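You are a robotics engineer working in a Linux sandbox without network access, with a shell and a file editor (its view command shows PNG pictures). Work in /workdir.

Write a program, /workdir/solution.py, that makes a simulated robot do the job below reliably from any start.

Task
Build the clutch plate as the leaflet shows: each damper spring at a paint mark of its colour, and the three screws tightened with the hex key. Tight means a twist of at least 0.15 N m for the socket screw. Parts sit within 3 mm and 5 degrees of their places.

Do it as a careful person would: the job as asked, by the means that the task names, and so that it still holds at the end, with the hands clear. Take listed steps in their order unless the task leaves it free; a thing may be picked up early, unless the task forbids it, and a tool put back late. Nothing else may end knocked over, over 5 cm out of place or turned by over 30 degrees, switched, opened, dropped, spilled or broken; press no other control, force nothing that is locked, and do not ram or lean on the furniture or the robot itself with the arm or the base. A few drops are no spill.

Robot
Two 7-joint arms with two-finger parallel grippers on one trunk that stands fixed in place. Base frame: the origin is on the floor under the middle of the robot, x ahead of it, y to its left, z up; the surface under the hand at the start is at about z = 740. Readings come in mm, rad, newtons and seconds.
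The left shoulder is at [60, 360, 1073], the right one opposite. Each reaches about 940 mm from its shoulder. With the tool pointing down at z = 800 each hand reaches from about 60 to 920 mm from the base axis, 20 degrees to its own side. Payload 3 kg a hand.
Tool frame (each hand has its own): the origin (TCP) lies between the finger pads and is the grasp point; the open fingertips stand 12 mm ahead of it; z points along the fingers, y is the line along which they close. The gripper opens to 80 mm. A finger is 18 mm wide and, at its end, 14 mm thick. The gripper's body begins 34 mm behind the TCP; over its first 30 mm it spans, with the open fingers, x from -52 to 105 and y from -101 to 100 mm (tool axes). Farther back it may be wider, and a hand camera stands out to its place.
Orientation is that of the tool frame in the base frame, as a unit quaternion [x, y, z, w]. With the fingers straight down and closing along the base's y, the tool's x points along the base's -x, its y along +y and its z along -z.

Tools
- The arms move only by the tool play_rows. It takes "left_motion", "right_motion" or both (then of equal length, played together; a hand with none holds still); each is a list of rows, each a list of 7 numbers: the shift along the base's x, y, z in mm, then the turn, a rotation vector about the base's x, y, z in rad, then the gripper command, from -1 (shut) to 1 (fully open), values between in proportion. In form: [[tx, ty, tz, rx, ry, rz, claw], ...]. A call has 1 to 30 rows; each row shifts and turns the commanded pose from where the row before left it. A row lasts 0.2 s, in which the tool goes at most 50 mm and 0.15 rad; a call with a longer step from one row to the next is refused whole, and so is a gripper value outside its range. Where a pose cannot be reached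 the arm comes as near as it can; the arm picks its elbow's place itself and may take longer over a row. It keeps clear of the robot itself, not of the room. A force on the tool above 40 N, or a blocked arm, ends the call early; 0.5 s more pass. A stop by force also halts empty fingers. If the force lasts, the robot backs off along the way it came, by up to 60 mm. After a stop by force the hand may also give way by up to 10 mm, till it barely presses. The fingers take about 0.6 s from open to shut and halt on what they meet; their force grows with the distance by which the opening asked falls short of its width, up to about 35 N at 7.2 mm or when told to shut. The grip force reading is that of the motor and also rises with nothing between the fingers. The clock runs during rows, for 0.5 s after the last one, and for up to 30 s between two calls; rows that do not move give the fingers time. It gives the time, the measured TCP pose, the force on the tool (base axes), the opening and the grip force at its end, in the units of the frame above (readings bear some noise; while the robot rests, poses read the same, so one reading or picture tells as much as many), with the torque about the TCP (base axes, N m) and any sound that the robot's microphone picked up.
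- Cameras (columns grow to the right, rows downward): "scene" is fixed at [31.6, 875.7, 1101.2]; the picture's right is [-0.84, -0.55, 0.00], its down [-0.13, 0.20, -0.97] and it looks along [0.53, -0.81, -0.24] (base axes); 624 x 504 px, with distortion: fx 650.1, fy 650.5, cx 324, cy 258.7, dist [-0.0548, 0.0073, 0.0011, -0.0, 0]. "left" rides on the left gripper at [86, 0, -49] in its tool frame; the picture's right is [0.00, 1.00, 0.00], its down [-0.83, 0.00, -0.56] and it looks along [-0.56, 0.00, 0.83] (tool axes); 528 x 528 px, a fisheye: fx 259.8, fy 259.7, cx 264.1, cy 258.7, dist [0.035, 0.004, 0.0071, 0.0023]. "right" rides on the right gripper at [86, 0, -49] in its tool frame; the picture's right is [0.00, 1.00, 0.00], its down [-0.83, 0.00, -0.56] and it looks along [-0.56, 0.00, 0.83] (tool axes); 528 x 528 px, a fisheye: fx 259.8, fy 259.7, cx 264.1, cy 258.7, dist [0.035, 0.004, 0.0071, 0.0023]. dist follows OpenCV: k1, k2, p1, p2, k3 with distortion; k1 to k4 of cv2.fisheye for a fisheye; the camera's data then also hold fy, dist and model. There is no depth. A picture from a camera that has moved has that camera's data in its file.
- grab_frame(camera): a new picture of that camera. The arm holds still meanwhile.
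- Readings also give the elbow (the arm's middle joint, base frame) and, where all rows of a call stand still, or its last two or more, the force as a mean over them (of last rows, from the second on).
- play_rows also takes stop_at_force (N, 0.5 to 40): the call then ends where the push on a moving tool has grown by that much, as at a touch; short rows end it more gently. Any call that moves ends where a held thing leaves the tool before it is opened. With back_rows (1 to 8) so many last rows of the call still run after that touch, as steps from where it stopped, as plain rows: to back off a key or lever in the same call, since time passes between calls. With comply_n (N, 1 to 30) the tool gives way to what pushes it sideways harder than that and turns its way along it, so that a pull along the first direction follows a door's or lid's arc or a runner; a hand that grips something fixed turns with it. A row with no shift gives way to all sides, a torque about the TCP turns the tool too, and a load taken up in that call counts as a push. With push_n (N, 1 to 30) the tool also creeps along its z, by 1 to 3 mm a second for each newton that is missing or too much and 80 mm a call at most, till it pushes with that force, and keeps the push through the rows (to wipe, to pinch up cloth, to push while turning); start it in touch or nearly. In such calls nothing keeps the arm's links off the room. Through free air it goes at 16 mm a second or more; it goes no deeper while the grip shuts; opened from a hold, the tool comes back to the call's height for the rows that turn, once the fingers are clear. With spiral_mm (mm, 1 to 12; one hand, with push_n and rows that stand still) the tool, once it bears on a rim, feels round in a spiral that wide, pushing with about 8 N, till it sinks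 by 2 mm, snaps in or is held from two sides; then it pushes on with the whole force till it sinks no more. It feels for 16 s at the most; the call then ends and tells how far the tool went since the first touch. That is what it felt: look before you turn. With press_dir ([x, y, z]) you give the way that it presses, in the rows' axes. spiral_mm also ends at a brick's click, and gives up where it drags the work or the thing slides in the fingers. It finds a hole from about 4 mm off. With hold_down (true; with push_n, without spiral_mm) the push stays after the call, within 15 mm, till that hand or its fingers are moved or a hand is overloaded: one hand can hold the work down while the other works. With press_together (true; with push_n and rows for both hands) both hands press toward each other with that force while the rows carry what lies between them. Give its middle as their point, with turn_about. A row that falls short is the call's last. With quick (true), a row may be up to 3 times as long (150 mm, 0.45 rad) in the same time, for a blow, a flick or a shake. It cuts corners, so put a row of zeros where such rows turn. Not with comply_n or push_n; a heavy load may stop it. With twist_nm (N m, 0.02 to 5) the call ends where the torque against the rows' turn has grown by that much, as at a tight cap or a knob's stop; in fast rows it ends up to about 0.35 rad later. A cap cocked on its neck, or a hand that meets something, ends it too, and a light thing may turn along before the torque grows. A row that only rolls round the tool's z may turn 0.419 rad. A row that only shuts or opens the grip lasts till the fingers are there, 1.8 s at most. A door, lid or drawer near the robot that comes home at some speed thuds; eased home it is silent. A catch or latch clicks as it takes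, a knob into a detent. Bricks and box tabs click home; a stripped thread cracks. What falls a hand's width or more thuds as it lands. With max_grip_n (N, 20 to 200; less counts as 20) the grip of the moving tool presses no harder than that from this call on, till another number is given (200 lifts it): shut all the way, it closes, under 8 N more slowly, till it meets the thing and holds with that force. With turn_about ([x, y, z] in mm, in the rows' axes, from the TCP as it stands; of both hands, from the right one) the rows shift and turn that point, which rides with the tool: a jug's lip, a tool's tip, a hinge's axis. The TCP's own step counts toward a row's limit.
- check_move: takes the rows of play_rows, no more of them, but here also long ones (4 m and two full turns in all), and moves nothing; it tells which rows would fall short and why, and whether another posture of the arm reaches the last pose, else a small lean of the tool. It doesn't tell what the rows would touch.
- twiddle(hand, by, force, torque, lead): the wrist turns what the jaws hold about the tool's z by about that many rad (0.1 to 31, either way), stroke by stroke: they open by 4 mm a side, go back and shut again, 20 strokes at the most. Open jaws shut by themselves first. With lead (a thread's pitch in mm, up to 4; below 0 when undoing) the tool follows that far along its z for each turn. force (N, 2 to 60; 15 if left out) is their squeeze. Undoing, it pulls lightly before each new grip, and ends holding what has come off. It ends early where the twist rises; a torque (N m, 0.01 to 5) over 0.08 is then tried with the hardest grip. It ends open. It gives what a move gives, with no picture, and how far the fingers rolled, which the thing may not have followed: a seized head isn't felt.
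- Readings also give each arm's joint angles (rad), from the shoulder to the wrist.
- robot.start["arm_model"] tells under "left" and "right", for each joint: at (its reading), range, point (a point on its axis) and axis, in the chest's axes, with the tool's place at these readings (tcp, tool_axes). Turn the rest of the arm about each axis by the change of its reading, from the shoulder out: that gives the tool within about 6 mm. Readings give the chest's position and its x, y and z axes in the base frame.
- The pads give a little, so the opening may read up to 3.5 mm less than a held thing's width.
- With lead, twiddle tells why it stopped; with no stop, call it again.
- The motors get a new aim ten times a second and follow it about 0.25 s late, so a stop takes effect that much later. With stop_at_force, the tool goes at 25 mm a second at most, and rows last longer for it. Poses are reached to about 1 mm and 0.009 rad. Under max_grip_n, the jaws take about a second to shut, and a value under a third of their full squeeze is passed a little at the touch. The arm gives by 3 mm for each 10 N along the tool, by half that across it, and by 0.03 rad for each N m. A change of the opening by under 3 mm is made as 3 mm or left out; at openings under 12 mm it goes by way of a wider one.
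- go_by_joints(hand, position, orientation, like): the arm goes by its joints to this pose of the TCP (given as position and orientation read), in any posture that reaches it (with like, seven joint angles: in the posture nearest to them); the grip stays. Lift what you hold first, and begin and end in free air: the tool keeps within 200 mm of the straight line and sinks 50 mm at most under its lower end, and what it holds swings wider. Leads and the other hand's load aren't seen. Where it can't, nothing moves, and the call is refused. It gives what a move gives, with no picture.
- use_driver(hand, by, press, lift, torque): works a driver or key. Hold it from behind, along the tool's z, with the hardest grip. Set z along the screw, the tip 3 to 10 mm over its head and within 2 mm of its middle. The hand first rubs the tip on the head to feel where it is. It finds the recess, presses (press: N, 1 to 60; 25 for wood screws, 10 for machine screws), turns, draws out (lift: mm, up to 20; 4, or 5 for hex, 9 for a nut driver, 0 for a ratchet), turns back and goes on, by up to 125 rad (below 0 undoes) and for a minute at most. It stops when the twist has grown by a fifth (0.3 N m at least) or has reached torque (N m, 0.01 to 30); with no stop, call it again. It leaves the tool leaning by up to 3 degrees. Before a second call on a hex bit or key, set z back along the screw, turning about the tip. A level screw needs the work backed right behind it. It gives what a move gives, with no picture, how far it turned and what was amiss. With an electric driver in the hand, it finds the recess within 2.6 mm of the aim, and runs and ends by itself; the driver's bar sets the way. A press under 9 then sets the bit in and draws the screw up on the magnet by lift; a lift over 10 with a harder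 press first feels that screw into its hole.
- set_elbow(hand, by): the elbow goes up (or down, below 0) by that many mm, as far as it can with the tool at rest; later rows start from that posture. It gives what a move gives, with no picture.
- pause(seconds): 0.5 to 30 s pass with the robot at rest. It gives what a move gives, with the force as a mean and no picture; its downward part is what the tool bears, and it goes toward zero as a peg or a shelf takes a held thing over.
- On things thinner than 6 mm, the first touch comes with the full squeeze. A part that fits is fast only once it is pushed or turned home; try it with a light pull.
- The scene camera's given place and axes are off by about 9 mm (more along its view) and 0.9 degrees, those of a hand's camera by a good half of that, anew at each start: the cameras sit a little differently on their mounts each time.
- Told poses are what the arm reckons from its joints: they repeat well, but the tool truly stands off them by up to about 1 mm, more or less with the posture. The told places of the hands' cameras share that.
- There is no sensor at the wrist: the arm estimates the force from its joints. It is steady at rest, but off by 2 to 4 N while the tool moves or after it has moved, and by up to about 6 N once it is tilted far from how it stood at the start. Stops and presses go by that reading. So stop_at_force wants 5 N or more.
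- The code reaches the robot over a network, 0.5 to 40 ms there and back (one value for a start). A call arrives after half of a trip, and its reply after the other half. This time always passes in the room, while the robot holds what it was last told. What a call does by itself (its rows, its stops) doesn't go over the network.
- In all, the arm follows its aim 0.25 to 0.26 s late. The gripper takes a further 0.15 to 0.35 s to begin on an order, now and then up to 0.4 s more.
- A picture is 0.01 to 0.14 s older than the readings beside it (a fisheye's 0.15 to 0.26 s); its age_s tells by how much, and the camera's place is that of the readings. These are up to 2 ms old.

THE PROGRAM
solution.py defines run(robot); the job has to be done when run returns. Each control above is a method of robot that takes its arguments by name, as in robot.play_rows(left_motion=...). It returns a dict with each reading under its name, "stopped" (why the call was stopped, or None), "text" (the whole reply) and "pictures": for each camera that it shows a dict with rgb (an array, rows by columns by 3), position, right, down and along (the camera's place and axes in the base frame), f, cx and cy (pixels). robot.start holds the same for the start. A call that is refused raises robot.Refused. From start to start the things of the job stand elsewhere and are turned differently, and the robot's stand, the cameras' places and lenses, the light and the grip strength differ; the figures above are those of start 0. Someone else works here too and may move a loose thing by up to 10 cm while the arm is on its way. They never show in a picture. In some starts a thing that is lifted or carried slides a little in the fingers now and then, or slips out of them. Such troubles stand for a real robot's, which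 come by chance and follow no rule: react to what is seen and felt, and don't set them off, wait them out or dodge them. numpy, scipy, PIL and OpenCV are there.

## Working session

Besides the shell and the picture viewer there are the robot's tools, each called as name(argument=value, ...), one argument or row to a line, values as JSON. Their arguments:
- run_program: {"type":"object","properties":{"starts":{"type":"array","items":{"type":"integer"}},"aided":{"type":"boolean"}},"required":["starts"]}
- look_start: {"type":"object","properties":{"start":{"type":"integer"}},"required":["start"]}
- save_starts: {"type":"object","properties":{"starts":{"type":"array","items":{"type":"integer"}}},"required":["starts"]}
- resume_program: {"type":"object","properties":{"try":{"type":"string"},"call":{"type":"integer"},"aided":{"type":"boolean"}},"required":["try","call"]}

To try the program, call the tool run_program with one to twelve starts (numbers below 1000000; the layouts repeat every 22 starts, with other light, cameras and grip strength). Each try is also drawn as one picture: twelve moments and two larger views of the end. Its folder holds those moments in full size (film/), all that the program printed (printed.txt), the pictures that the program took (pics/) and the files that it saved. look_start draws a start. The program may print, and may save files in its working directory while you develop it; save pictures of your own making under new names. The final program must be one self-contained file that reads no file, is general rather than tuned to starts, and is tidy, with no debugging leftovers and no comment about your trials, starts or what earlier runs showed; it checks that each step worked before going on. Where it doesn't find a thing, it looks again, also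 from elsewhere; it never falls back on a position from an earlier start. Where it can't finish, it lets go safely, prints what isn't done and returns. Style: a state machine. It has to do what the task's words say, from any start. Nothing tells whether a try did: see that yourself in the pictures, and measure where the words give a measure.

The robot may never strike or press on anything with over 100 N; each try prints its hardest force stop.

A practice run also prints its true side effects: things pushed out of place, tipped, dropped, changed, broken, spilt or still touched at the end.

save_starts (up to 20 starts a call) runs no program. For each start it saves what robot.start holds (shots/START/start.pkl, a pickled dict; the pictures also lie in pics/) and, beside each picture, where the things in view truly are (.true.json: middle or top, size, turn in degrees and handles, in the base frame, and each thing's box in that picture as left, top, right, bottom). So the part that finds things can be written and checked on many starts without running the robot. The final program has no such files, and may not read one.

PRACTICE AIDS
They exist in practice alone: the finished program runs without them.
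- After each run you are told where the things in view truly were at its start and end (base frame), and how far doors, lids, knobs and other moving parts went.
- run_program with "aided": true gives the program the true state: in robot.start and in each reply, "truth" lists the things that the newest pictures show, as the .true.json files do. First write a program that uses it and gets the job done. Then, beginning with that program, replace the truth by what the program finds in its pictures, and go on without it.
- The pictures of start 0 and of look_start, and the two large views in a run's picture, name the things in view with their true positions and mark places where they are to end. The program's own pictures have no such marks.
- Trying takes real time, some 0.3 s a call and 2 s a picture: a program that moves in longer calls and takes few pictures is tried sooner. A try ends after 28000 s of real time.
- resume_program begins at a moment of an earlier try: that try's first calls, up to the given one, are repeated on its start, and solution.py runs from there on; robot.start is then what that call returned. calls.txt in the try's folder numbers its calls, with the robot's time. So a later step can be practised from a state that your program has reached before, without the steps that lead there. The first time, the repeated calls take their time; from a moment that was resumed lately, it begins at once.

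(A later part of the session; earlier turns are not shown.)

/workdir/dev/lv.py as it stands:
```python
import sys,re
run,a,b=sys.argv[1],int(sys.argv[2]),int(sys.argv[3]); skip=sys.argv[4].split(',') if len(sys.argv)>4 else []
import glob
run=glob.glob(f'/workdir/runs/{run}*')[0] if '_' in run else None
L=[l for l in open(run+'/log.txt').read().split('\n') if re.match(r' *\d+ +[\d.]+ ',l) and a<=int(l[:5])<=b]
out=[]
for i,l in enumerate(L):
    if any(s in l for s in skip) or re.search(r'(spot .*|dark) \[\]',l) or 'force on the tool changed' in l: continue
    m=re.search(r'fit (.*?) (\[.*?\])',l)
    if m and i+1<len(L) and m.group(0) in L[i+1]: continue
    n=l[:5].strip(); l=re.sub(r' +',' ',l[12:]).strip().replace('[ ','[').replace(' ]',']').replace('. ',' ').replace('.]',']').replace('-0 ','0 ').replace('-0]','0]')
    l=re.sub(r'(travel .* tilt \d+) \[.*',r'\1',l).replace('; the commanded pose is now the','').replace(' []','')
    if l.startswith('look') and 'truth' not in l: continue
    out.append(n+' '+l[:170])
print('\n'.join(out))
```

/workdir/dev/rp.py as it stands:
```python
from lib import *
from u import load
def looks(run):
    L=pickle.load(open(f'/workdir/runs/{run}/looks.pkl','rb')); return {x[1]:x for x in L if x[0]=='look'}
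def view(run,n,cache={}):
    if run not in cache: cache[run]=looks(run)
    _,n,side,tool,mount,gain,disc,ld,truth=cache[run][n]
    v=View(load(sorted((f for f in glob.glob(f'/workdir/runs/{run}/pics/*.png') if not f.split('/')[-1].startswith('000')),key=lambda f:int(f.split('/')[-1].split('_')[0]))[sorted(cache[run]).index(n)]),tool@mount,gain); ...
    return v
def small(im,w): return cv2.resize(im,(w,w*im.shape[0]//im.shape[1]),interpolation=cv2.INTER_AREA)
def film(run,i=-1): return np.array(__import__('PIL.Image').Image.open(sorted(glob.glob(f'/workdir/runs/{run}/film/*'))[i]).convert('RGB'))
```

```bash
cd /workdir && cat > dev/t39.py <<'E'
import re,glob,ast
for run in sorted(glob.glob('/workdir/runs/017_*')):
    L=open(run+'/log.txt').read().split('\n'); print(run[-7:])
    cur=None; out=[]
    for l in L:
        if 'STATE aim_key' in l or 'STATE drive' in l or 'TROUBLE' in l:
            if cur and cur['p']: out.append(cur)
            cur=dict(n=l[:5],p=[],k=None,st='D' if 'drive' in l else 'A')
        if cur is None: continue
        if '  key tip' in l:
            T=ast.literal_eval(l[l.index('[(['):]) if '[([' in l else []
            if len(T)==2: cur['k']=(T[0][0][2],T[0][1],T[1][1],T[1][2]); cur['tip']=l[l.index('tool')+5:l.index(']')+1]
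        if ' peck' in l: cur['p'].append(float(l.split()[-1]))
    last=None
    for c in out:
        k=c['k']
        s=f"{c['n']} {c['st']} z{k[0]} s{k[1]} k{k[2]} t{k[3]} d={(k[2]-k[1])%60:.0f} {c['tip']}" if k else f"{c['n']} {c['st']}"
        print('  ',s,len(c['p']),c['p'][0],min(c['p'][1:] or [9]))
E
python3 dev/t39.py
```

```text
start66
    157  A z794.0 s-71.0 k180.0 t0 d=11 [ -1.7  -0.1 108.2] 20 0.4 -1.2
    226  A z794.0 s-71.0 k-180.0 t1 d=11 [ -4.8   3.7 108. ] 20 -0.0 -1.3
    293  A z794.0 s-71.0 k-180.0 t6 d=11 [ 10.1   6.8 101.8] 2 -5.7 -5.3
    303  D 4 -3.0 -3.5
    340  A z794.0 s-71.0 k170.0 t15 d=1 [14.3  2.  97.5] 20 -3.9 -2.6
    406  D 1 1.6 9
    416  A z794.0 s-71.0 k-180.0 t15 d=11 [17.1  4.4 92.1] 4 -4.9 -4.9
    433  D 3 -4.4 -2.9
    461  A z794.0 s-71.0 k169.0 t41 d=0 [ 4.9 -4.1 91.7] 7 -1.8 -2.4
    491  A z794.0 s-71.0 k-179.0 t44 d=12 [ 9.5 -2.7 86.1] 2 -5.3 -5.2
    502  D 3 -5.4 -3.5
    530  A z794.0 s-71.0 k-179.0 t56 d=12 [ 3.6 -5.2 84. ] 14 -2.5 -2.3
    581  A z794.0 s-71.0 k-178.0 t59 d=13 [-8.6 -3.3 83.3] 3 -0.8 -1.1
    603  A z794.0 s-71.0 k-162.0 t62 d=29 [-13.6  -7.8  76.9] 2 -5.7 -5.6
    614  D 4 -4.7 -4.3
    651  A z794.0 s-71.0 k-162.0 t60 d=29 [-10.7  -8.6  75.5] 8 -1.6 -2.0
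    683  A z794.0 s-71.0 k-163.0 t61 d=28 [-14.6  -6.9  73.8] 1 -1.5 9
    694  A z794.0 s-71.0 k-163.0 t65 d=28 [-18.6  -4.5  67.3] 2 -5.9 -5.7
    705  D 3 -4.8 -3.8
    733  A z794.0 s-71.0 k-165.0 t66 d=26 [-21.3  -4.1  63.9] 2 -2.9 -2.6
    745  D 1 -1.0 9
    755  A z794.0 s-71.0 k-165.0 t67 d=26 [-18.4  -4.4  62.7] 7 -1.7 -1.4
start67
    148  A z794.0 s31.0 k160.0 t1 d=9 [ -1.7  30.  104.6] 20 0.9 -2.0
    217  A z794.0 s31.0 k160.0 t1 d=9 [ -3.5  30.7 103.9] 20 -0.5 -2.0
    284  A z794.0 s31.0 k160.0 t1 d=9 [ -4.8  32.8 102.7] 20 -0.4 -2.0
    351  A z794.0 s31.0 k161.0 t1 d=10 [ -5.9  33.9 102.1] 20 -0.2 -2.1
    418  A z794.0 s31.0 k160.0 t1 d=9 [ -6.9  33.7 101.8] 20 -0.3 -2.5
    485  A z794.0 s31.0 k161.0 t1 d=10 [ -8.1  32.9 101.8] 20 -0.2 -2.3
    552  A z794.0 s30.0 k161.0 t1 d=11 [ -8.5  32.3 101.7] 20 -0.2 -2.2
    619  A z794.0 s30.0 k161.0 t1 d=11 [ -9.8  31.7 101.5] 20 -0.3 -2.2
    686  A z794.0 s30.0 k161.0 t1 d=11 [ -9.8  31.4 101.6] 20 -0.0 -2.1
    753  A z794.0 s29.0 k161.0 t1 d=12 [-10.2  31.4 101.4] 20 -0.1 -2.0
start68
    174  A z794.0 s-32.0 k-10.0 t1 d=22 [ -2.4  18.2 107.8] 2 1.2 -5.4
    185  D 2 -3.7 1.8
    198  A z794.0 s-151.0 k-9.0 t1 d=22 [ -3.7  17.3 107.8] 6 -0.2 -3.7
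    220  D 1 -0.9 9
    227  A z794.0 s148.0 k-10.0 t1 d=22 [ -4.7  16.7 107.9] 2 0.1 -5.2
    238  D 1 -2.3 9
    245  A z794.0 s87.0 k-10.0 t1 d=23 [ -5.2  16.2 107.9] 5 -0.0 -5.0
    264  D 1 1.4 9
    271  A z793.0 s28.0 k-10.0 t1 d=22 [ -4.6  15.9 107.8] 2 -0.2 -5.2
    282  D 2 -3.1 1.3
    295  A z793.0 s-93.0 k-10.0 t1 d=23 [ -5.7  15.8 107.6] 2 -0.2 -5.2
    305  D 1 -0.0 9
    312  A z793.0 s-152.0 k-9.0 t1 d=23 [ -6.2  16.2 107.6] 3 0.1 -4.8
    325  D 1 -0.3 9
    335  A z793.0 s165.0 k-9.0 t1 d=6 [ -7.8  16.4 106.8] 20 -0.7 -1.6
    402  A z793.0 s166.0 k-9.0 t0 d=5 [ -9.3  17.8 106.3] 20 -0.1 -1.5
    469  A z793.0 s166.0 k-9.0 t1 d=5 [-10.3  19.  105.7] 20 -0.3 -1.4
    536  A z793.0 s166.0 k-9.0 t1 d=5 [-11.2  20.2 105.5] 20 0.1 -1.8
    603  A z793.0 s166.0 k-9.0 t1 d=5 [-12.6  21.8 104.9] 20 -0.1 -1.8
    670  A z793.0 s166.0 k-9.0 t1 d=5 [-13.5  22.5 104.5] 20 -0.2 -1.6
    737  A z793.0 s166.0 k-9.0 t1 d=5 [-14.3  22.9 104.2] 20 -0.1 -1.9
    804  A z793.0 s166.0 k-9.0 t1 d=5 [-15.1  23.1 104.1] 20 0.0 -2.0
start72
    153  A z794.0 s170.0 k160.0 t1 d=50 [  3.3   0.7 107.5] 20 -0.1 -0.3
    223  A z794.0 s170.0 k160.0 t5 d=50 [ 13.5   1.8 101.4] 2 -5.3 -5.0
    233  D 2 -3.7 -1.8
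    255  A z794.0 s170.0 k160.0 t13 d=50 [20.8  7.8 95.7] 9 -4.1 -2.5
    286  D 3 -2.8 -3.8
    317  A z794.0 s170.0 k161.0 t18 d=51 [19.3 10.3 91. ] 20 -4.6 0.2
    384  A z794.0 s170.0 k161.0 t19 d=51 [30.  12.5 87.6] 20 -0.4 -1.8
    451  A z794.0 s170.0 k151.0 t23 d=41 [26.  11.8 86.7] 20 -2.0 0.5
    518  A z794.0 s170.0 k150.0 t24 d=40 [28.9  8.6 85.5] 20 -0.6 -0.6
    585  A z794.0 s170.0 k161.0 t27 d=51 [37.3  9.7 80.3] 20 -2.0 -1.4
    652  A z794.0 s170.0 k161.0 t32 d=51 [37.8  9.4 75.9] 20 -3.8 0.4
    719  A z794.0 s170.0 k161.0 t31 d=51 [37.4  7.7 77.1] 20 0.7 -1.9
    786  A z794.0 s170.0 k161.0 t29 d=51 [27.6  6.1 82.3] 20 1.3 -0.2
    853  A z794.0 s170.0 k161.0 t25 d=51 [28.8  6.2 85. ] 2 3.0 -2.9
    863  D 2 -5.5 2.9
    882  A z794.0 s170.0 k159.0 t28 d=49 [39.6  5.9 82. ] 20 1.0 -0.5
start74
    154  A z794.0 s-151.0 k180.0 t1 d=31 [ -1.5  19.  107.1] 2 0.8 -4.9
    166  D 1 1.3 9
    176  A z793.0 s-22.0 k-180.0 t1 d=22 [ -5.2  19.6 106.7] 5 -0.1 -5.4
start79
    197  A z794.0 s9.0 k150.0 t0 d=21 [ -2.2  39.3 101.7] 14 1.3 -2.6
    245  D 3 -4.6 -3.6
    273  A z794.0 s9.0 k160.0 t9 d=31 [ -7.6  34.4 101.3] 9 -1.8 -5.9
    305  D 4 -4.7 -3.6
    342  A z794.0 s9.0 k160.0 t8 d=31 [ -8.9  26.  102.4] 9 -1.3 -1.4
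    376  A z794.0 s9.0 k171.0 t6 d=42 [ -1.6  27.3 102.4] 1 -1.0 9
    384  A z794.0 s9.0 k161.0 t8 d=32 [15.5 20.3 98.4] 6 -3.4 -2.7
    407  D 3 -3.0 -3.2
    435  A z794.0 s9.0 k161.0 t14 d=32 [18.9 17.9 98.1] 20 -0.2 -2.4
    504  A z794.0 s9.0 k170.0 t19 d=41 [35.4 10.1 89.6] 2 -5.0 -4.8
    514  D 3 -3.0 -3.4
    542  A z794.0 s9.0 k169.0 t31 d=40 [42.   7.6 82.1] 2 -4.6 -4.7
    553  D 1 -1.8 9
    563  A z794.0 s9.0 k10.0 t35 d=1 [37.4  8.1 77.7] 2 -5.8 -5.4
    576  D 4 -5.3 -4.6
    601  A z794.0 s9.0 k11.0 t36 d=2 [46.7  8.7 68.8] 2 -3.7 -3.7
    611  D 3 -3.0 -2.9
    630  A z794.0 s9.0 k-10.0 t40 d=41 [46.5  8.  65.9] 8 -2.7 -2.1
    664  A z794.0 s9.0 k110.0 t38 d=41 [50.2  6.  61.8] 3 -1.8 -1.4
    682  A z794.0 s9.0 k109.0 t38 d=40 [46.7  2.2 62.8] 3 -1.3 -1.0
    698  A z794.0 s9.0 k98.0 t39 d=29 [38.5  3.5 61. ] 11 -5.6 -2.6
    736  D 12 -3.9 -4.2
start80
    146  A z794.0 s82.0 k170.0 t0 d=28 [ -1.1   0.  107.9] 2 0.4 -4.5
    158  D 1 -0.6 9
    174  A z794.0 s-117.0 k170.0 t0 d=47 [ -0.9   0.8 107.6] 20 -0.3 -1.3
    241  A z794.0 s-117.0 k170.0 t1 d=47 [ -2.5   2.2 107.3] 20 -0.3 -1.3
    308  A z794.0 s-117.0 k170.0 t1 d=47 [ -4.3   4.7 106.9] 20 -0.2 -1.5
    375  A z794.0 s-117.0 k170.0 t1 d=47 [ -2.9   6.8 106.6] 20 -0.3 -1.2
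    442  A z794.0 s-117.0 k170.0 t2 d=47 [ -7.3   7.8 106.3] 20 -0.0 -1.5
    509  A z794.0 s-117.0 k170.0 t1 d=47 [ -7.9   9.6 105.8] 20 -0.3 -1.5
    576  A z794.0 s-117.0 k170.0 t0 d=47 [ -9.1  12.3 105.2] 20 -0.2 -1.8
    643  A z794.0 s-117.0 k170.0 t0 d=47 [-10.9  14.7 104.8] 20 0.1 -1.9
    710  A z794.0 s-117.0 k171.0 t0 d=48 [-11.9  15.6 104.4] 20 -0.2 -1.6
    777  A z794.0 s-117.0 k171.0 t1 d=48 [-12.5  16.5 104.1] 20 -0.1 -1.6
start85
    142  A z795.0 s139.0 k-180.0 t1 d=41 [ -1.3   0.  108.4] 20 0.1 -1.6
    211  A z795.0 s139.0 k180.0 t1 d=41 [ -3.4   1.5 108.2] 20 -0.2 -1.2
    278  A z795.0 s139.0 k-180.0 t4 d=41 [ -5.7   6.5 102.4] 5 -5.6 -5.1
    297  D 2 -3.0 -1.0
    316  A z795.0 s139.0 k170.0 t10 d=31 [-6.4  0.3 99. ] 2 -3.5 -3.4
    328  D 1 -1.8 9
    338  A z795.0 s139.0 k-180.0 t15 d=41 [ 7.  -4.3 96.6] 12 -2.3 -2.5
    383  A z795.0 s139.0 k-180.0 t16 d=41 [ 4.4 -6.5 90.8] 2 -5.8 -5.6
    394  D 4 -4.7 -5.1
    434  A z795.0 s139.0 k-178.0 t34 d=43 [ 11.6 -10.   88.5] 20 -1.6 1.2
    502  A z795.0 s139.0 k-178.0 t33 d=43 [21.9 -7.2 88.5] 20 1.3 -1.4
    569  A z795.0 s139.0 k172.0 t31 d=33 [15.8 -9.1 91. ] 20 1.6 -1.2
    636  A z795.0 s139.0 k-177.0 t30 d=44 [ 20.7 -13.3  90.7] 20 0.9 0.5
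    703  A z795.0 s139.0 k-177.0 t27 d=44 [ 33.4 -18.1  89. ] 2 2.1 -4.9
    713  D 5 -4.3 -5.7
```

```bash
cd /workdir; grep -l use_driver runs/*/calls.txt; grep -h -A3 use_driver runs/*/calls.txt | cut -c1-400 | head -30
```

```text
runs/008_start0/calls.txt
281 423.6 s use_driver
282 423.6 s grab_frame
```

```bash
cd /workdir && ls runs/013_start0 runs/010_start0 runs/009_start0; for r in 007 008 009 010 013; do echo == $r; grep -i -E "driver|twist|torque" runs/${r}_start0/printed.txt runs/${r}_start0/log.txt 2>/dev/null | cut -c1-420 | head -12; done
```

```text
runs/009_start0:
calls.txt
film
film.png
k10.pkl
k3.pkl
k4.pkl
k5.pkl
k7.pkl
k8.pkl
k9.pkl
l0.pkl
l1.pkl
l2.pkl
m0.pkl
m1.pkl
m2.pkl
pics
printed.txt
solution.py

runs/010_start0:
a.pkl
b.pkl
c.pkl
calls.txt
d.pkl
e.pkl
f.pkl
film
film.png
pics
printed.txt
solution.py

runs/013_start0:
calls.txt
film
film.png
hand.pkl
log.txt
looks.pkl
pics
printed.txt
solution.py
states.pkl
== 007
== 008
runs/008_start0/printed.txt:use_driver ['clock: 423.6', 'right_position: [475.7, 68.4, 914.7]', 'right_orientation: [0.418, 0.908, 0.0, 0.001]', 'right_ft_force: [-0.1, 1.1, -1.3]', 'right_moment: [-0.23, -0.09, -0.23]', 'right_width: 14.6', 'right_gripper_force: 35.3', 'hardest press of base, trunk or arm so far: 172 N', 'stops so far: 2, the hardest at 40 N', 'turned: 4.032'] ['stopped', 'text', 'clock', 'hardest p
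== 009
runs/009_start0/printed.txt:f1 319.7 [475.9, 69.1, 813.6] j7 -2.882 F [-1.6, 0.6, -0.4] M [-0.23, 0.05, -0.1] w 12.1 stopped in row 2 (right hand): the torque grew by the amount asked; the commanded pose is now the measured one
runs/009_start0/printed.txt:turn 352.6 [477.0, 71.9, 914.9] j7 -2.093 F [-0.4, 0.7, -1.1] M [-0.2, 0.17, -0.1] w 14.8 stopped in row 4 (right hand): the torque grew by the amount asked; the commanded pose is now the measured one
== 010
== 013
```

```bash
cd /workdir && cut -c1-900 runs/008_start0/printed.txt | tail -12; tail -8 runs/008_start0/calls.txt; echo; cut -c1-220 runs/009_start0/printed.txt | tail -50
```

```text
fine right [ 402.3 -280.3  890. ] [[0.5, 0.4], [-0.4, -0.2], [-0.4, -0.1], [-0.4, -0.1], [-0.4, -0.1]] [-0.4 -0.6  0. ] [ 0.003 -0.     0.003]
k6 [([403.0, -280.0, 810.0], -86.0, 0, [752.0, 868.0])]
right [ 402.3 -280.3  860. ] [-0.1 -0.4 -0.2] [ 0.003 -0.     0.003] None [-1.2, 1.3, -0.6]
grip right 0 15.0 35.2 None [-1.1, 1.3, -0.6]
right [ 402.3 -280.3  910. ] [-0.7 -0.3  0. ] [ 0.003 -0.     0.003] None [-1.1, 1.0, -1.5]
right [ 402.3 -280.3  970. ] [-1.  -0.5 -0.2] [ 0.003 -0.     0.003] None [-1.7, 0.7, -1.6]
k7 [([402.0, -280.0, 920.0], -90.0, 0, [862.0, 978.0])]
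joints right [476.2  69.6 970. ] [-0.   0.3 -0.4] [-0.002  0.002 -0.002] [0.775, 0.264, 0.03, 1.995, -0.01, 0.885, 0.81] [174.0, -244.9, 1357.1] None
fine right [476.2  69.6 926. ] [[0.2, 0.0]] [-0.2  0.   0. ] [-0.002  0.002 -0.002]
k8 [([359.0, -36.0, 750.0], 148.0, 180, [740.0, 760.0]), ([477.0, 70.0, 799.0], -81.0, 0, [789.0, 809.0]), ([357.0, -198.0, 750.0], -165.0, 180, [740.0, 760.0])]
use_driver ['clock: 423.6', 'right_position: [475.7, 68.4, 914.7]', 'right_orientation: [0.418, 0.908, 0.0, 0.001]', 'right_ft_force: [-0.1, 1.1, -1.3]', 'right_moment: [-0.23, -0.09, -0.23]', 'right_width: 14.6', 'right_gripper_force: 35.3', 'hardest press of base, trunk or arm so far: 172 N', 'stops so far: 2, the hardest at 40 N', 'turned: 4.032'] ['stopped', 'text', 'clock', 'hardest press of base, trunk or arm so far', 'stops so far', 'turned', 'truth', 'pictures']
k9 [([359.0, -36.0, 750.0], 148.0, 180, [740.0, 760.0]), ([477.0, 70.0, 797.0], -136.0, 0, [787.0, 807.0]), ([357.0, -198.0, 750.0], -165.0, 180, [740.0, 760.0])]
275 362.6 s play_rows
276 363.9 s play_rows
277 363.9 s grab_frame
278 367.5 s go_by_joints
279 369.0 s play_rows
280 369.0 s grab_frame
281 423.6 s use_driver
282 423.6 s grab_frame

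right [ 404.3 -158.3  778.5] [ 0.5 -0.2 -0.3] [ 0.004 -0.001  0.001] None [-1.4, 1.0, 0.0]
grip right 0 12.1 35.1 None [-1.4, 1.0, 0.0]
right [ 404.3 -158.3  848.5] [-0.1 -0.3  0.6] [ 0.004 -0.001  0.001] None [-0.7, 0.4, -3.8]
joints right [476.2  69.6 870. ] [-0.1  0.1 -0.1] [0.002 0.    0.001] [0.766, 0.429, 0.035, 2.042, -0.021, 0.67, 0.466] [207.0, -215.0, 1325.9] None
fine right [476.2  69.6 825. ] [[-0.1, -0.3], [-0.1, -0.3], [-0.1, -0.3], [0.4, 0.2], [0.4, 0.2]] [-0.4 -0.2 -0.1] [0.    0.    0.001]
right [476.2  69.6 813.5] [-0.1  0.2  1.9] [0.002 0.    0.001] None [-3.0, 0.5, 4.0]
k3 [([359.0, -36.0, 750.0], 148.0, 180, [740.0, 760.0]), ([477.0, 70.0, 800.0], -88.0, 0, [790.0, 810.0]), ([357.0, -198.0, 750.0], -165.0, 180, [740.0, 760.0])]
f0 313.0 [476.4, 70.2, 815.1] j7 1.693 F [-1.4, 1.5, 3.1] M [-0.14, 0.19, -0.18] w 12.1 
open 314.5 [476.4, 70.2, 815.1] j7 1.693 F [-1.3, -0.6, -1.3] M [-0.11, 0.17, -0.17] w 21.9 
back 317.7 [476.4, 68.8, 813.6] j7 -2.979 F [0.0, 1.0, -2.3] M [-0.21, 0.13, -0.14] w 21.9 
shut 318.9 [476.0, 69.0, 813.6] j7 -2.978 F [-2.0, 2.5, -2.1] M [-0.22, 0.13, -0.14] w 12.1 
f1 319.7 [475.9, 69.1, 813.6] j7 -2.882 F [-1.6, 0.6, -0.4] M [-0.23, 0.05, -0.1] w 12.1 stopped in row 2 (right hand): the torque grew by the amount asked; the commanded pose is now the measured one
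k4 [([359.0, -36.0, 750.0], 148.0, 180, [740.0, 760.0]), ([477.0, 70.0, 800.0], -170.0, 0, [790.0, 810.0]), ([357.0, -198.0, 750.0], -165.0, 180, [740.0, 760.0])]
grip right 26 26.0 0.1 None [-0.7, 0.9, -0.6]
right [475.9  69.1 863.6] [-0.6  0.2  0. ] [ 0.004  0.    -0.003] None [-1.1, 0.7, -0.9]
k5 [([359.0, -36.0, 750.0], 148.0, 180, [740.0, 760.0]), ([477.0, 70.0, 800.0], -170.0, 0, [790.0, 810.0]), ([357.0, -198.0, 750.0], -165.0, 180, [740.0, 760.0])]
joints right [ 402.3 -280.3  900. ] [-0.4  0.2  0. ] [ 0.001  0.001 -0.001] [0.229, -0.251, 0.0, 2.873, 0.005, 0.522, -1.346] [61.0, -360.0, 1399.9] None
grip right 40 40.0 0.0 None [-0.6, 0.0, 0.3]
right [ 402.3 -280.3  860. ] [ 0.1  0.3 -0.2] [ 0.001  0.004 -0.001] None [-0.2, 0.6, -0.5]
grip right 0 15.0 35.1 None [-0.2, 0.6, -0.5]
right [ 402.3 -280.3  960. ] [0. 0. 0.] [ 0.001  0.004 -0.001] None [-1.6, 0.0, -3.7]
k7 [([403.0, -281.0, 910.0], -90.0, 0, [852.0, 968.0])]
joints right [476.2  69.6 970. ] [-0.4 -0.3  0. ] [-0.003  0.001 -0.002] [0.717, 0.262, 0.089, 1.998, -0.03, 0.883, -3.365] [177.1, -248.8, 1357.0] None
fine right [476.2  69.6 920. ] [[0.1, 0.2]] [-0.1 -0.2  0. ] [-0.003  0.001 -0.002]
k8 [([359.0, -36.0, 750.0], 148.0, 180, [740.0, 760.0]), ([477.0, 70.0, 800.0], -170.0, 0, [790.0, 810.0]), ([357.0, -198.0, 750.0], -165.0, 180, [740.0, 760.0])]
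touch 338.0 [476.2, 69.9, 917.1] j7 -3.37 F [-0.9, -0.7, 5.6] M [-0.12, 0.19, -0.1] w 15.0 
seek 338.9 [476.2, 70.0, 917.0] j7 -3.183 F [-2.3, -0.9, 8.1] M [-0.21, -0.11, -0.2] w 15.0 
seek 339.8 [476.6, 70.4, 916.9] j7 -2.988 F [-3.1, 0.6, 9.9] M [-0.39, -0.03, -0.29] w 14.8 
seek 340.7 [476.7, 70.4, 916.9] j7 -2.789 F [-0.2, 0.3, 11.1] M [-0.15, -0.04, -0.27] w 14.8 
seek 341.6 [477.6, 71.3, 916.9] j7 -2.597 F [-1.3, -0.1, 11.6] M [-0.24, -0.06, -0.44] w 14.8 
seek 342.5 [478.1, 71.3, 916.7] j7 -2.412 F [-0.9, 1.0, 12.6] M [-0.19, -0.13, -0.2] w 14.8 
seek 343.4 [478.3, 71.4, 916.3] j7 -2.241 F [-1.7, -0.6, 14.1] M [-0.03, -0.06, -0.1] w 14.8 
k9 [([478.0, 71.0, 868.0], -8.0, 2, [808.0, 927.0])]
turn 345.9 [478.0, 70.8, 915.2] j7 1.531 F [-0.9, -0.4, 15.6] M [-0.24, -0.02, -0.23] w 14.6 
k10 [([359.0, -36.0, 750.0], 148.0, 180, [740.0, 760.0]), ([477.0, 70.0, 800.0], 114.0, 0, [790.0, 810.0]), ([357.0, -198.0, 750.0], -165.0, 180, [740.0, 760.0])]
back 349.9 [475.7, 69.5, 915.7] j7 -3.428 F [-0.8, 0.2, -2.0] M [-0.14, 0.04, -0.24] w 14.6 
l0 [([478.0, 71.0, 869.0], 63.0, 3, [809.0, 928.0])]
in 351.0 [477.1, 70.8, 914.9] j7 -3.437 F [-2.5, -1.3, 13.7] M [-0.12, 0.13, -0.23] w 14.6 
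turn 352.6 [477.0, 71.9, 914.9] j7 -2.093 F [-0.4, 0.7, -1.1] M [-0.2, 0.17, -0.1] w 14.8 stopped in row 4 (right hand): the torque grew by the amount asked; the commanded pose is now the measured one
m0 [([359.0, -36.0, 750.0], 148.0, 180, [740.0, 760.0]), ([477.0, 70.0, 800.0], 114.0, 0, [790.0, 810.0]), ([357.0, -198.0, 750.0], -165.0, 180, [740.0, 760.0])]
back 357.1 [477.4, 71.5, 923.7] j7 -3.634 F [-0.7, 0.2, -0.7] M [-0.05, 0.21, -0.15] w 14.6 
l1 [([478.0, 72.0, 876.0], 117.0, 0, [818.0, 934.0])]
in 358.2 [476.7, 71.2, 915.2] j7 -3.641 F [-0.2, -0.1, 0.6] M [-0.11, 0.25, -0.06] w 14.6 
turn 361.3 [477.1, 71.0, 914.1] j7 1.552 F [0.1, -0.9, -0.7] M [-0.2, 0.02, -0.11] w 14.6 
m1 [([359.0, -36.0, 750.0], 148.0, 180, [740.0, 760.0]), ([477.0, 70.0, 800.0], 111.0, 0, [790.0, 810.0]), ([357.0, -198.0, 750.0], -165.0, 180, [740.0, 760.0])]
back 365.7 [476.5, 71.5, 923.1] j7 -3.637 F [-1.6, 0.9, -2.1] M [-0.15, -0.26, -0.16] w 14.6 
l2 [([477.0, 71.0, 876.0], 117.0, 0, [818.0, 934.0])]
in 366.9 [476.4, 71.5, 914.8] j7 -3.644 F [-1.4, 0.1, 2.2] M [-0.22, -0.17, -0.11] w 14.6 
turn 370.4 [477.4, 71.4, 911.9] j7 1.581 F [-0.5, 0.6, -0.8] M [-0.17, 0.04, -0.21] w 14.6 
m2 [([359.0, -36.0, 750.0], 148.0, 180, [740.0, 760.0]), ([477.0, 70.0, 799.0], -148.0, 0, [789.0, 809.0]), ([357.0, -198.0, 750.0], -165.0, 180, [740.0, 760.0])]
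```

```bash
cd /workdir && cut -c1-200 runs/010_start0/printed.txt | tail -50; tail -40 runs/010_start0/solution.py
```

```text
pre 337.7 [476.2, 69.6, 920.1] j -0.033 -2.707 F [-0.5, 1.4, -2.1] Mz -0.02 
    a [([477.0, 70.0, 800.0], -170.0, 0, [790.0, 810.0]), ([477.0, 70.0, 871.0], 20.0, 0, [812.0, 929.0])]
near 338.8 [476.4, 69.7, 917.2] j -0.033 -2.695 F [-0.8, 1.4, -1.0] Mz -0.08 
seek 340.2 [476.1, 69.9, 916.2] j -0.099 -2.119 F [-1.3, 0.2, 2.0] Mz -0.09 
seek 341.5 [475.8, 70.2, 916.0] j -0.169 -1.534 F [-0.7, 0.4, 5.6] Mz -0.41 
seek 342.9 [476.3, 70.2, 915.9] j -0.239 -0.962 F [-0.1, 1.6, 1.2] Mz -0.31 
seek 344.1 [476.3, 70.2, 915.7] j -0.311 -0.389 F [-1.1, 2.2, 2.3] Mz -0.25 
seek 345.6 [476.3, 69.9, 911.8] j -0.384 0.182 F [-0.3, 0.8, 3.8] Mz -0.17 
    b [([477.0, 70.0, 799.0], 65.0, 0, [789.0, 809.0]), ([477.0, 70.0, 863.0], -152.0, 0, [804.0, 921.0])]
seat 347.0 [476.3, 70.0, 911.8] j -0.384 0.182 F [-0.2, 0.4, 3.4] Mz -0.14 
    c [([477.0, 70.0, 799.0], 65.0, 0, [789.0, 809.0]), ([477.0, 70.0, 863.0], -152.0, 0, [804.0, 921.0])]
ease 347.7 [476.3, 70.0, 911.8] j -0.382 0.185 F [-1.2, 0.2, 2.0] Mz -0.15 
turn 349.0 [476.7, 69.6, 911.6] j -0.625 1.58 F [0.7, 0.8, 1.7] Mz -0.09 
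    d [([477.0, 70.0, 799.0], -20.0, 0, [789.0, 809.0]), ([477.0, 70.0, 862.0], 122.0, 0, [804.0, 920.0])]
relax 349.7 [476.7, 69.8, 911.6] j -0.618 1.543 F [0.4, -0.1, 1.3] Mz -0.18 
    e [([477.0, 70.0, 799.0], -20.0, 0, [789.0, 809.0]), ([477.0, 70.0, 862.0], 124.0, 0, [804.0, 920.0])]
try 0 0 0 352.0 [476.7, 69.6, 912.7] j -0.616 1.541 F [-0.6, 0.2, -0.2] Mz -0.06 
try 0.5 0 0 356.2 [476.7, 69.6, 912.6] j -0.611 1.543 F [-1.6, 0.3, -0.7] Mz -0.14 
try 1 0 0 360.4 [477.2, 69.5, 912.4] j -0.604 1.545 F [-1.2, 0.9, -1.2] Mz -0.04 
try -0.5 0 0 364.6 [475.8, 69.8, 916.2] j -0.604 1.553 F [-2.2, 0.3, 5.1] Mz 0.05 
try -1 0 0 368.9 [475.9, 69.9, 916.1] j -0.599 1.553 F [-0.8, -0.6, 4.2] Mz -0.11 
try 0 0.5 0 373.1 [476.6, 69.9, 916.0] j -0.593 1.555 F [-0.2, -0.4, 4.9] Mz -0.13 
try 0 1 0 377.2 [476.8, 71.2, 915.7] j -0.62 1.546 F [-1.8, -0.2, 4.2] Mz -0.25 
try 0 -0.5 0 381.5 [476.1, 68.6, 912.7] j -0.614 1.543 F [-0.2, 1.9, -1.9] Mz -0.15 
try 0 -1 0 385.7 [475.6, 68.7, 913.4] j -0.611 1.546 F [-1.2, 0.2, -1.8] Mz -0.16 
try 1.5 0 0 390.0 [478.0, 70.2, 915.4] j -0.606 1.55 F [-1.9, -0.9, 4.0] Mz -0.26 
try -1.5 0 0 394.2 [474.5, 69.7, 912.4] j -0.6 1.553 F [-1.5, 0.5, -0.3] Mz -0.03 
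try 0 0 0.1 398.4 [475.9, 69.7, 912.4] j -0.576 1.463 F [-1.5, -0.1, -2.4] Mz -0.11 
try 0 0 -0.1 402.6 [476.7, 69.6, 912.9] j -0.63 1.635 F [-1.3, 1.9, -0.6] Mz -0.04 
try 0 0 0.25 406.9 [476.4, 69.3, 912.7] j -0.56 1.319 F [-1.5, 0.2, -0.6] Mz -0.13 
try 0 0 0.5 411.1 [476.3, 69.5, 912.5] j -0.529 1.077 F [-0.4, 0.5, -1.1] Mz -0.03 
try 0 0 0 415.2 [476.2, 69.2, 912.9] j -0.593 1.555 F [-2.3, 1.0, -2.4] Mz 0.14 
    f [([477.0, 70.0, 799.0], -20.0, 0, [789.0, 809.0]), ([472.0, 68.0, 862.0], 124.0, 5, [804.0, 921.0])]
            d=np.linalg.solve(J.T@J+1e-4*np.eye(7),J.T@e); q+=d*min(1,0.5/np.abs(d).max())
        return None
    def ok(s,q): return q is not None and np.all(q>s.rng[:,0]+0.05) and np.all(q<s.rng[:,1]-0.05)
    def solve(s,p,R,j3=0):
        best=[]
        for j7 in(-2.5,-0.8,1):
            q=s.ik(np.array(p,float),R,[0.3,0.2,0,2.2,0,0.8,j7],j3)
            if s.ok(q): best.append(q)
        return best
def jk(s,h,p,R):
    if not hasattr(s,'K'):
        st=pickle.load(open('/workdir/dev/start0.pkl','rb')) if 'arm_model' not in s.r.start else s.r.start
        s.K={g:Kin(st,g) for g in('left','right')}
    Q=s.K[h].solve(p,R); s.joints(h,p,R,like=list(map(float,Q[0])))
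A.jk=jk
def run(robot):
    a=A(robot); h='right'
    def play(rows,tag,**k):
        a.last=robot.play_rows(right_motion=[list(map(float,r)) for r in rows],**k); r=a.last
        print(tag,r['clock'],r['right_position'],'j',r['right_joint angles'][2],r['right_joint angles'][6],'F',r['right_ft_force'],'Mz',r['right_moment'][2],(r['stopped'] or '')[:150])
        a.cmd[h]=a.pose(h); return r
    def roll(ang,dz,claw=-1):
        n=int(np.ceil(abs(ang)/0.41)); return [[0,0,dz/n,0,0,-ang/n,claw]]*n
    def tr(n):
        r=a.shot(h,n); print('   ',n,[(t['centre'],t['yaw'],t['tilt'],t['foot_top_z']) for t in r['truth'] if ('screw' in t['name'] and t['centre'][2]>780) or 'key' in t['name']])
    Z=[0,0,0,0,0,0,-1]
    play(roll(0.7,0),'pre'); tr('a')
    play([[0,0,-1.5,0,0,0,-1]]*2,'near')
    for i in range(5):
        r=play([[0,0,0,0,0,-0.15,-1]]*4,'seek',push_n=4)
        if r['right_position'][2]<914.5: break
    tr('b')
    r=play([Z]*4,'seat',push_n=6); tr('c')
    play([[0,0,1.5,0,0,0,-1]],'ease')
    play(roll(1.5,-0.3),'turn'); tr('d')
    play([[0,0,0,0,0,0.04,-1]],'relax'); tr('e')
    for dx,dy,dw in [(0,0,0),(0.5,0,0),(1,0,0),(-0.5,0,0),(-1,0,0),(0,0.5,0),(0,1,0),(0,-0.5,0),(0,-1,0),(1.5,0,0),(-1.5,0,0),(0,0,0.1),(0,0,-0.1),(0,0,0.25),(0,0,0.5),(0,0,0)]:
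        play([[0,0,4,0,0,0,-1]]*2+[[dx,dy,0,0,0,dw/4,-1]]+[[0,0,0,0,0,dw/4,-1]]*3+[[0,0,-2,0,0,0,-1]]*3,f'try {dx} {dy} {dw}')
        robot.play_rows(right_motion=[[0,0,6,0,0,0,-1],[-dx,-dy,0,0,0,-dw/4,-1]]+[[0,0,0,0,0,-dw/4,-1]]*3+[[0,0,-4,0,0,0,-1]]*2) 
    tr('f')
```

```bash
cd /workdir && python3 dev/lv.py 017_start72 140 235 "grip,spot,dark,wait" | grep -v "^[0-9]* peck" | cut -c1-170; python3 dev/lv.py 017_start66 226 304 "grip,spot,dark,wait,peck" | cut -c1-170
```

```text
140 travel right [552.9 -482.8 967.4] yaw -90 tilt 0
142 fit hex key [142] q=0.79 [552.9 -430.5 860.3] d [0.7 -0.6 0] deg [0 0 0]
142 aim hex key [552.9 -430.5 860.3] axis [90.1 0] cost 1.1 hold 0 0.0 slant 0 truth
142 STATE pick hex key 1
145 travel right [552.9 -430.5 892.3] yaw -90 tilt 0
147 fit hex key [142, 147] q=0.65 [553 -429.4 860.3] d [0 -0.1 0] deg [0 0 0]
147 fit hex key [147] q=0.71 [553.2 -429.3 860.2] d [0.1 0.1 -0.1] deg [0 0 0]
147 aim hex key [553 -429.4 860.3] axis [89.6 0] cost 1.1 hold 0 0.0 slant 0 truth
149 feel [553 -429.4 860.3] off [0 0.1 -0.4] F [-2.7, -2.0, -0.3] w 34.0
153 look right [552.5 -429.4 904.9] w 15.0 truth-load [0.5 -0.5 -50.2] y-90.0 t0
153 fit KEY_SHAFT [153] q=0.85 [552.5 -429.5 905.2] d [0 0 0] deg [0 -0.4 -0.2]
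153 key tip in tool [-0.8 0.5 107.7] [([553.0, -430.0, 855.0], -90.0, 0)]
153 STATE aim_key hex key 1
157 travel right [731.9 -139.8 944.3] yaw 160 tilt 0
159 look right [732 -139.7 944.1] w 15.0 truth-load [0.1 -0.3 -50.4] y160.0 t0
159 fit KEY_SHAFT [159] q=0.64 [731.9 -139.7 944.4] d [0 0 0] deg [0 1 0]
159 key tip in tool [1.2 0.6 107.7] [([732.0, -140.0, 794.0], 170.0, 0), ([732.0, -140.0, 894.0], 160.0, 0)]
159 fit SCREW_HEAD [159] q=0.84 [732.1 -140.4 794.6] d [0.1 -0.7 0] deg [0 0 0]
161 feel [731 -143.8 906.3] off [0.2 -0.1 5.9] F [-1.2, -1.3, -1.3] w 15.0
164 look right [731 -144 944.4] w 15.0 truth-load [-0.9 0 -50.8] y160.0 t1
164 fit KEY_SHAFT [164] q=0.55 [730.9 -144 944.8] d [0 0 0] deg [0 1.1 -0.1]
164 key tip in tool [3.3 0.7 107.5] [([732.0, -140.0, 794.0], 170.0, 0), ([730.0, -144.0, 894.0], 160.0, 1)]
166 feel [732.2 -140.5 906.2] off [-0.2 0.7 6.1] F [-1.2, -0.8, -0.8] w 15.0
169 feel [733.1 -140.5 906.2] off [-0.1 -0.7 6.2] F [-1.0, 0.5, -1.1] w 15.0
172 feel [732.6 -139.7 906.2] off [0 -0.2 6.1] F [-0.1, -1.6, -1.6] w 15.0
175 feel [731.7 -139.7 906.2] off [0 0.5 6.2] F [0.5, -1.7, -0.7] w 15.0
178 feel [731.3 -140.5 906.2] off [0.1 0.1 5.9] F [-0.2, -2.5, -1.1] w 15.0
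181 feel [731.7 -141.2 906.2] off [0.4 -0.2 5.9] F [-0.3, -1.9, -1.1] w 15.0
184 feel [732.6 -141.2 906.2] off [-0.3 -0.5 6.1] F [-0.5, -2.3, -1.0] w 15.0
187 feel [733.9 -140.5 906.2] off [0.4 0.8 5.8] F [-0.7, -2.3, -2.2] w 15.0
190 feel [733.7 -139.6 906.2] off [0 -0.7 5.9] F [-0.2, -1.8, -1.0] w 15.0
193 feel [733 -139 906.2] off [-0.7 0.3 5.9] F [-1.1, -2.0, -0.5] w 15.0
196 feel [732.2 -138.8 906.2] off [0.4 0.1 6] F [-1.1, -1.9, 0.4] w 15.0
199 feel [731.3 -139 906.2] off [0.4 -0.3 5.9] F [-1.5, -2.1, -0.5] w 15.0
202 feel [730.7 -139.6 906.2] off [0.2 0.1 6.1] F [-0.9, -1.6, -2.0] w 15.0
205 feel [730.5 -140.5 906.2] off [-1.2 0.4 6] F [-1.0, -0.8, -2.1] w 15.0
208 feel [730.7 -141.3 906.2] off [0.6 0 6.2] F [-1.7, -0.8, -1.5] w 15.0
211 feel [731.3 -141.9 906.2] off [0.1 -0.3 5.9] F [-1.8, -1.7, -0.7] w 15.0
214 feel [732.2 -142.2 906.2] off [-0.4 0.4 5.9] F [-1.3, -1.6, -1.3] w 15.0
217 feel [733 -141.9 906.2] off [0.4 -0.7 5.8] F [-1.2, -1.3, -0.3] w 15.0
220 feel [733.7 -141.3 906.2] off [0.4 0.3 5.7] F [-0.3, -1.7, 0.1] w 15.0
221 TROUBLE the key does not find the socket
221 STATE recover hex key 1
223 STATE aim_key hex key 1
224 travel right [731.9 -139.8 944.2] yaw 160 tilt 2
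226 look right [731.1 -139.2 944.1] w 15.0 truth-load [-2 0.2 -50.5] y160.0 t3
226 fit KEY_SHAFT [226] q=0.45 [731 -139.2 944.5] d [0 0 0] deg [0 1.8 -1.3]
226 key tip in tool [6.7 3.1 107.3] [([732.0, -140.0, 794.0], 170.0, 0), ([729.0, -139.0, 894.0], 160.0, 3)]
226 fit SCREW_HEAD [226] q=0.88 [732.3 -140 794.6] d [0.3 -0.2 0] deg [0 0 0]
228 feel [731.1 -143.3 906.2] off [-0.6 0.4 0] F [-2.9, -3.4, -0.2] w 15.0
231 look right [730 -143.1 943.4] w 15.0 truth-load [-3.9 2.1 -55.1] y160.0 t5
231 fit KEY_SHAFT [231] q=0.45 [729.9 -143.1 949.1] d [0 0 0] deg [0 3.8 0.6]
231 key tip in tool [13.5 1.8 101.4] [([732.0, -140.0, 794.0], 170.0, 0), ([726.0, -141.0, 894.0], 160.0, 5)]
233 feel [732 -139.9 901] off [-0.7 0 0.7] F [-1.0, -2.2, 1.7] w 15.0
233 STATE drive hex key 1
234 turn 1.05 off [-1.2 -0.4 0.8] z 901.5 F [-1.3, -2.5, -0.1] M [0.32, -0.11, -0.21] w 15.0 q7 -1.58 True
235 ! play_rows stopped in row 13 (right hand): the torque grew by the amount asked; the commanded pose is
235 turn 1.05 off [0 0 0] z 901.4 F [-0.4, -2.6, -1.7] M [0.15, 0.1, 0.07] w 15.0 q7 -0.81 False
226 STATE aim_key hex key 1
227 travel right [582 9.6 944.8] yaw -180 tilt 1
229 look right [581.6 9.7 945] w 14.8 truth-load [-1.5 -1.7 -49.8] y-180.0 t2
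229 fit KEY_SHAFT [229] q=0.87 [581.5 9.7 944.8] d [0 0 0] deg [0 -1.6 -1.8]
229 key tip in tool [-4.7 3.3 108.1] [([582.0, 10.0, 794.0], -71.0, 0), ([580.0, 8.0, 895.0], -180.0, 2)]
229 fit SCREW_HEAD [229] q=0.78 [582 9.5 794.6] d [-0.1 -0.1 0] deg [0 0 0]
231 feel [582.1 6 906.8] off [0 0.2 6] F [0.2, 0.5, -2.1] w 14.8
234 look right [581.4 6.2 944.3] w 14.8 truth-load [-0.3 -0.2 -50.1] y-180.0 t1
234 fit KEY_SHAFT [234] q=0.91 [581.3 6.2 944.1] d [0 0 0] deg [0 -0.1 -0.2]
234 key tip in tool [-4.8 3.7 108] [([582.0, 10.0, 794.0], -71.0, 0), ([581.0, 6.0, 894.0], -180.0, 1)]
236 feel [582.1 9.5 906.8] off [-0.9 0.1 4.7] F [0.0, 1.4, -1.4] w 14.8
239 feel [583 9.5 906.8] off [1.2 -0.2 5.8] F [-0.7, 0.7, -2.6] w 14.8
242 feel [582.6 10.2 906.8] off [-0.4 -0.5 5.7] F [-0.5, 0.3, -1.1] w 14.8
245 feel [581.7 10.2 906.8] off [0.2 0.6 4.7] F [-1.2, 0.9, -1.2] w 14.8
248 feel [581.2 9.5 906.8] off [-0.5 -0.5 5.8] F [-1.5, 0.9, -1.1] w 14.8
251 feel [581.7 8.7 906.8] off [0.1 0.2 5.6] F [-0.8, -0.5, -0.2] w 14.8
254 feel [582.6 8.7 906.8] off [0 -0.1 5.7] F [-2.3, 0.8, -1.2] w 14.8
257 feel [583.8 9.5 906.8] off [0.1 0.2 5.7] F [-2.8, 1.8, -0.3] w 14.8
260 feel [583.6 10.3 906.8] off [0.1 0.5 5.5] F [-1.0, 0.6, -1.2] w 14.8
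263 feel [583 10.9 906.8] off [-0.1 -0.8 5.6] F [0.3, 1.2, -0.4] w 14.8
266 feel [582.1 11.2 906.8] off [0.4 0.3 5.5] F [-0.2, 1.7, -0.9] w 14.8
269 feel [581.3 10.9 906.8] off [-0.1 -0.1 5.5] F [-1.4, -0.4, -1.1] w 14.8
272 feel [580.6 10.3 906.8] off [-0.2 -0.1 5.8] F [-2.0, 0.4, -0.4] w 14.8
275 feel [580.4 9.5 906.8] off [-0.7 0.2 5.8] F [-0.2, 0.4, -0.5] w 14.8
278 feel [580.6 8.6 906.8] off [0.5 -0.1 5.8] F [-0.6, -0.2, -2.2] w 14.8
281 feel [581.3 8 906.8] off [-0.3 0.5 5.4] F [-0.5, 0.9, -1.4] w 14.8
284 feel [582.1 7.8 906.8] off [0.8 -0.7 5.8] F [0.5, 2.3, -0.4] w 14.8
287 feel [583 8 906.8] off [-0.4 0.1 5.5] F [0.8, 2.5, 0.4] w 14.8
290 feel [583.6 8.6 906.8] off [0.2 0.1 5.5] F [-0.6, 0.9, -1.7] w 14.8
291 TROUBLE the key does not find the socket
291 STATE recover hex key 1
293 STATE aim_key hex key 1
294 travel right [582 9.6 944.8] yaw 180 tilt 3
296 look right [581.6 9.2 944.7] w 14.8 truth-load [-1.5 -2.2 -49.5] y180.0 t3
296 fit KEY_SHAFT [296] q=0.35 [581.5 9.2 944.5] d [0 0 0] deg [0 5 -0.7]
296 key tip in tool [4.5 5 108] [([582.0, 10.0, 794.0], -71.0, 0), ([580.0, 7.0, 895.0], 180.0, 3)]
296 fit SCREW_HEAD [296] q=0.90 [582 9.8 794.6] d [-0.1 0.2 0] deg [0 0 0]
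298 feel [582.1 6.3 906.7] off [0 0.1 -0.3] F [0.2, 1.5, -0.2] w 14.8
301 look right [581.6 6.4 944.6] w 14.8 truth-load [-5.5 -1.4 -55.1] y-180.0 t6
301 fit KEY_SHAFT [301] q=0.31 [581.5 6.4 950.1] d [0 0 0] deg [0 3.1 -1.1]
301 key tip in tool [10.1 6.8 101.8] [([582.0, 10.0, 794.0], -71.0, 0), ([576.0, 5.0, 895.0], -180.0, 6)]
303 feel [581.8 9.9 901.1] off [0 0.3 0.6] F [-0.4, 1.4, 0.6] w 14.8
303 STATE drive hex key 1
304 turn 1.05 off [-0.5 0 0.7] z 901.6 F [-0.7, 0.4, -2.3] M [0.02, -0.09, 0.01] w 14.8 q7 -1.48 True
```

```bash
cd /workdir && cat dev/st.py; ls runs/017_start72/pics | head -50 | tr '\n' ' '
```

```text
from rp import *
def job_at(run,call):
    d=pickle.load(open(f'/workdir/runs/{run}/states.pkl','rb'))
    class R: start=d['start']; Refused=KeyError
    j=Job(R); s=d[max(k for k in d if k!='start' and k<=call)]
    K={v.name:v for v in list(globals().values()) if isinstance(v,Kind)}; P=lambda L:[Part(K[n],p,w and Hold(*w)) for n,p,w in L]
    j.room=Room(s['room'][0]); j.room.built,j.room.loose=P(s['room'][1]),P(s['room'][2]); j.todo=P(s['todo']); j.parked=s['parked']; j.arm=j.arms[s['side']]
    vars(j).update(s['extra'])
    for k,a in j.arms.items():
        a.mount,a.gain,a.disc,a.opening,a.goal,l=s['arms'][k]; a.load=l and P(l)[0]; a.room=j.room; a.note(s['reply'])
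    return j
def crop(v,point,half,size=400,parts=()):
    c=v.project(np.array(point,float)); im=np.clip(v.lens['rgb'],0,255).astype(np.uint8); k=size/(2*half)
    M=np.array([[k,0,size/2-k*c[0]],[0,k,size/2-k*c[1]]]); o=cv2.warpAffine(im,M,(size,size),flags=cv2.INTER_CUBIC)
    for shape,pose in parts:
        pts,_=shape.outline(carry(inverse(pose),v.eye))
        for p in v.project(carry(pose,pts)): cv2.circle(o,tuple((k*(p-c)+size/2).round().astype(int)),1,(0,255,0),-1)
    return o
def show(ims,cols=3,name='a'):
    ims=list(ims); ims+=[0*ims[0]]*(-len(ims)%cols)
    __import__('PIL.Image').Image.fromarray(np.vstack([np.hstack(ims[i:i+cols]) for i in range(0,len(ims),cols)])).save(f'/workdir/v/{name}.png')
000_left.json 000_left.png 000_right.json 000_right.png 000_scene.json 000_scene.png 005_left.json 005_left.png 008_left.json 008_left.png 012_left.json 012_left.png 015_left.json 015_left.png 020_right.json 020_right.png 024_right.json 024_right.png 027_right.json 027_right.png 031_right.json 031_right.png 034_right.json 034_right.png 038_right.json 038_right.png 043_right.json 043_right.png 050_right.json 050_right.png 056_right.json 056_right.png 070_right.json 070_right.png 074_right.json 074_right.png 077_right.json 077_right.png 081_right.json 081_right.png 084_right.json 084_right.png 091_right.json 091_right.png 098_right.json 098_right.png 105_right.json 105_right.png 118_right.json 118_right.png 
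```

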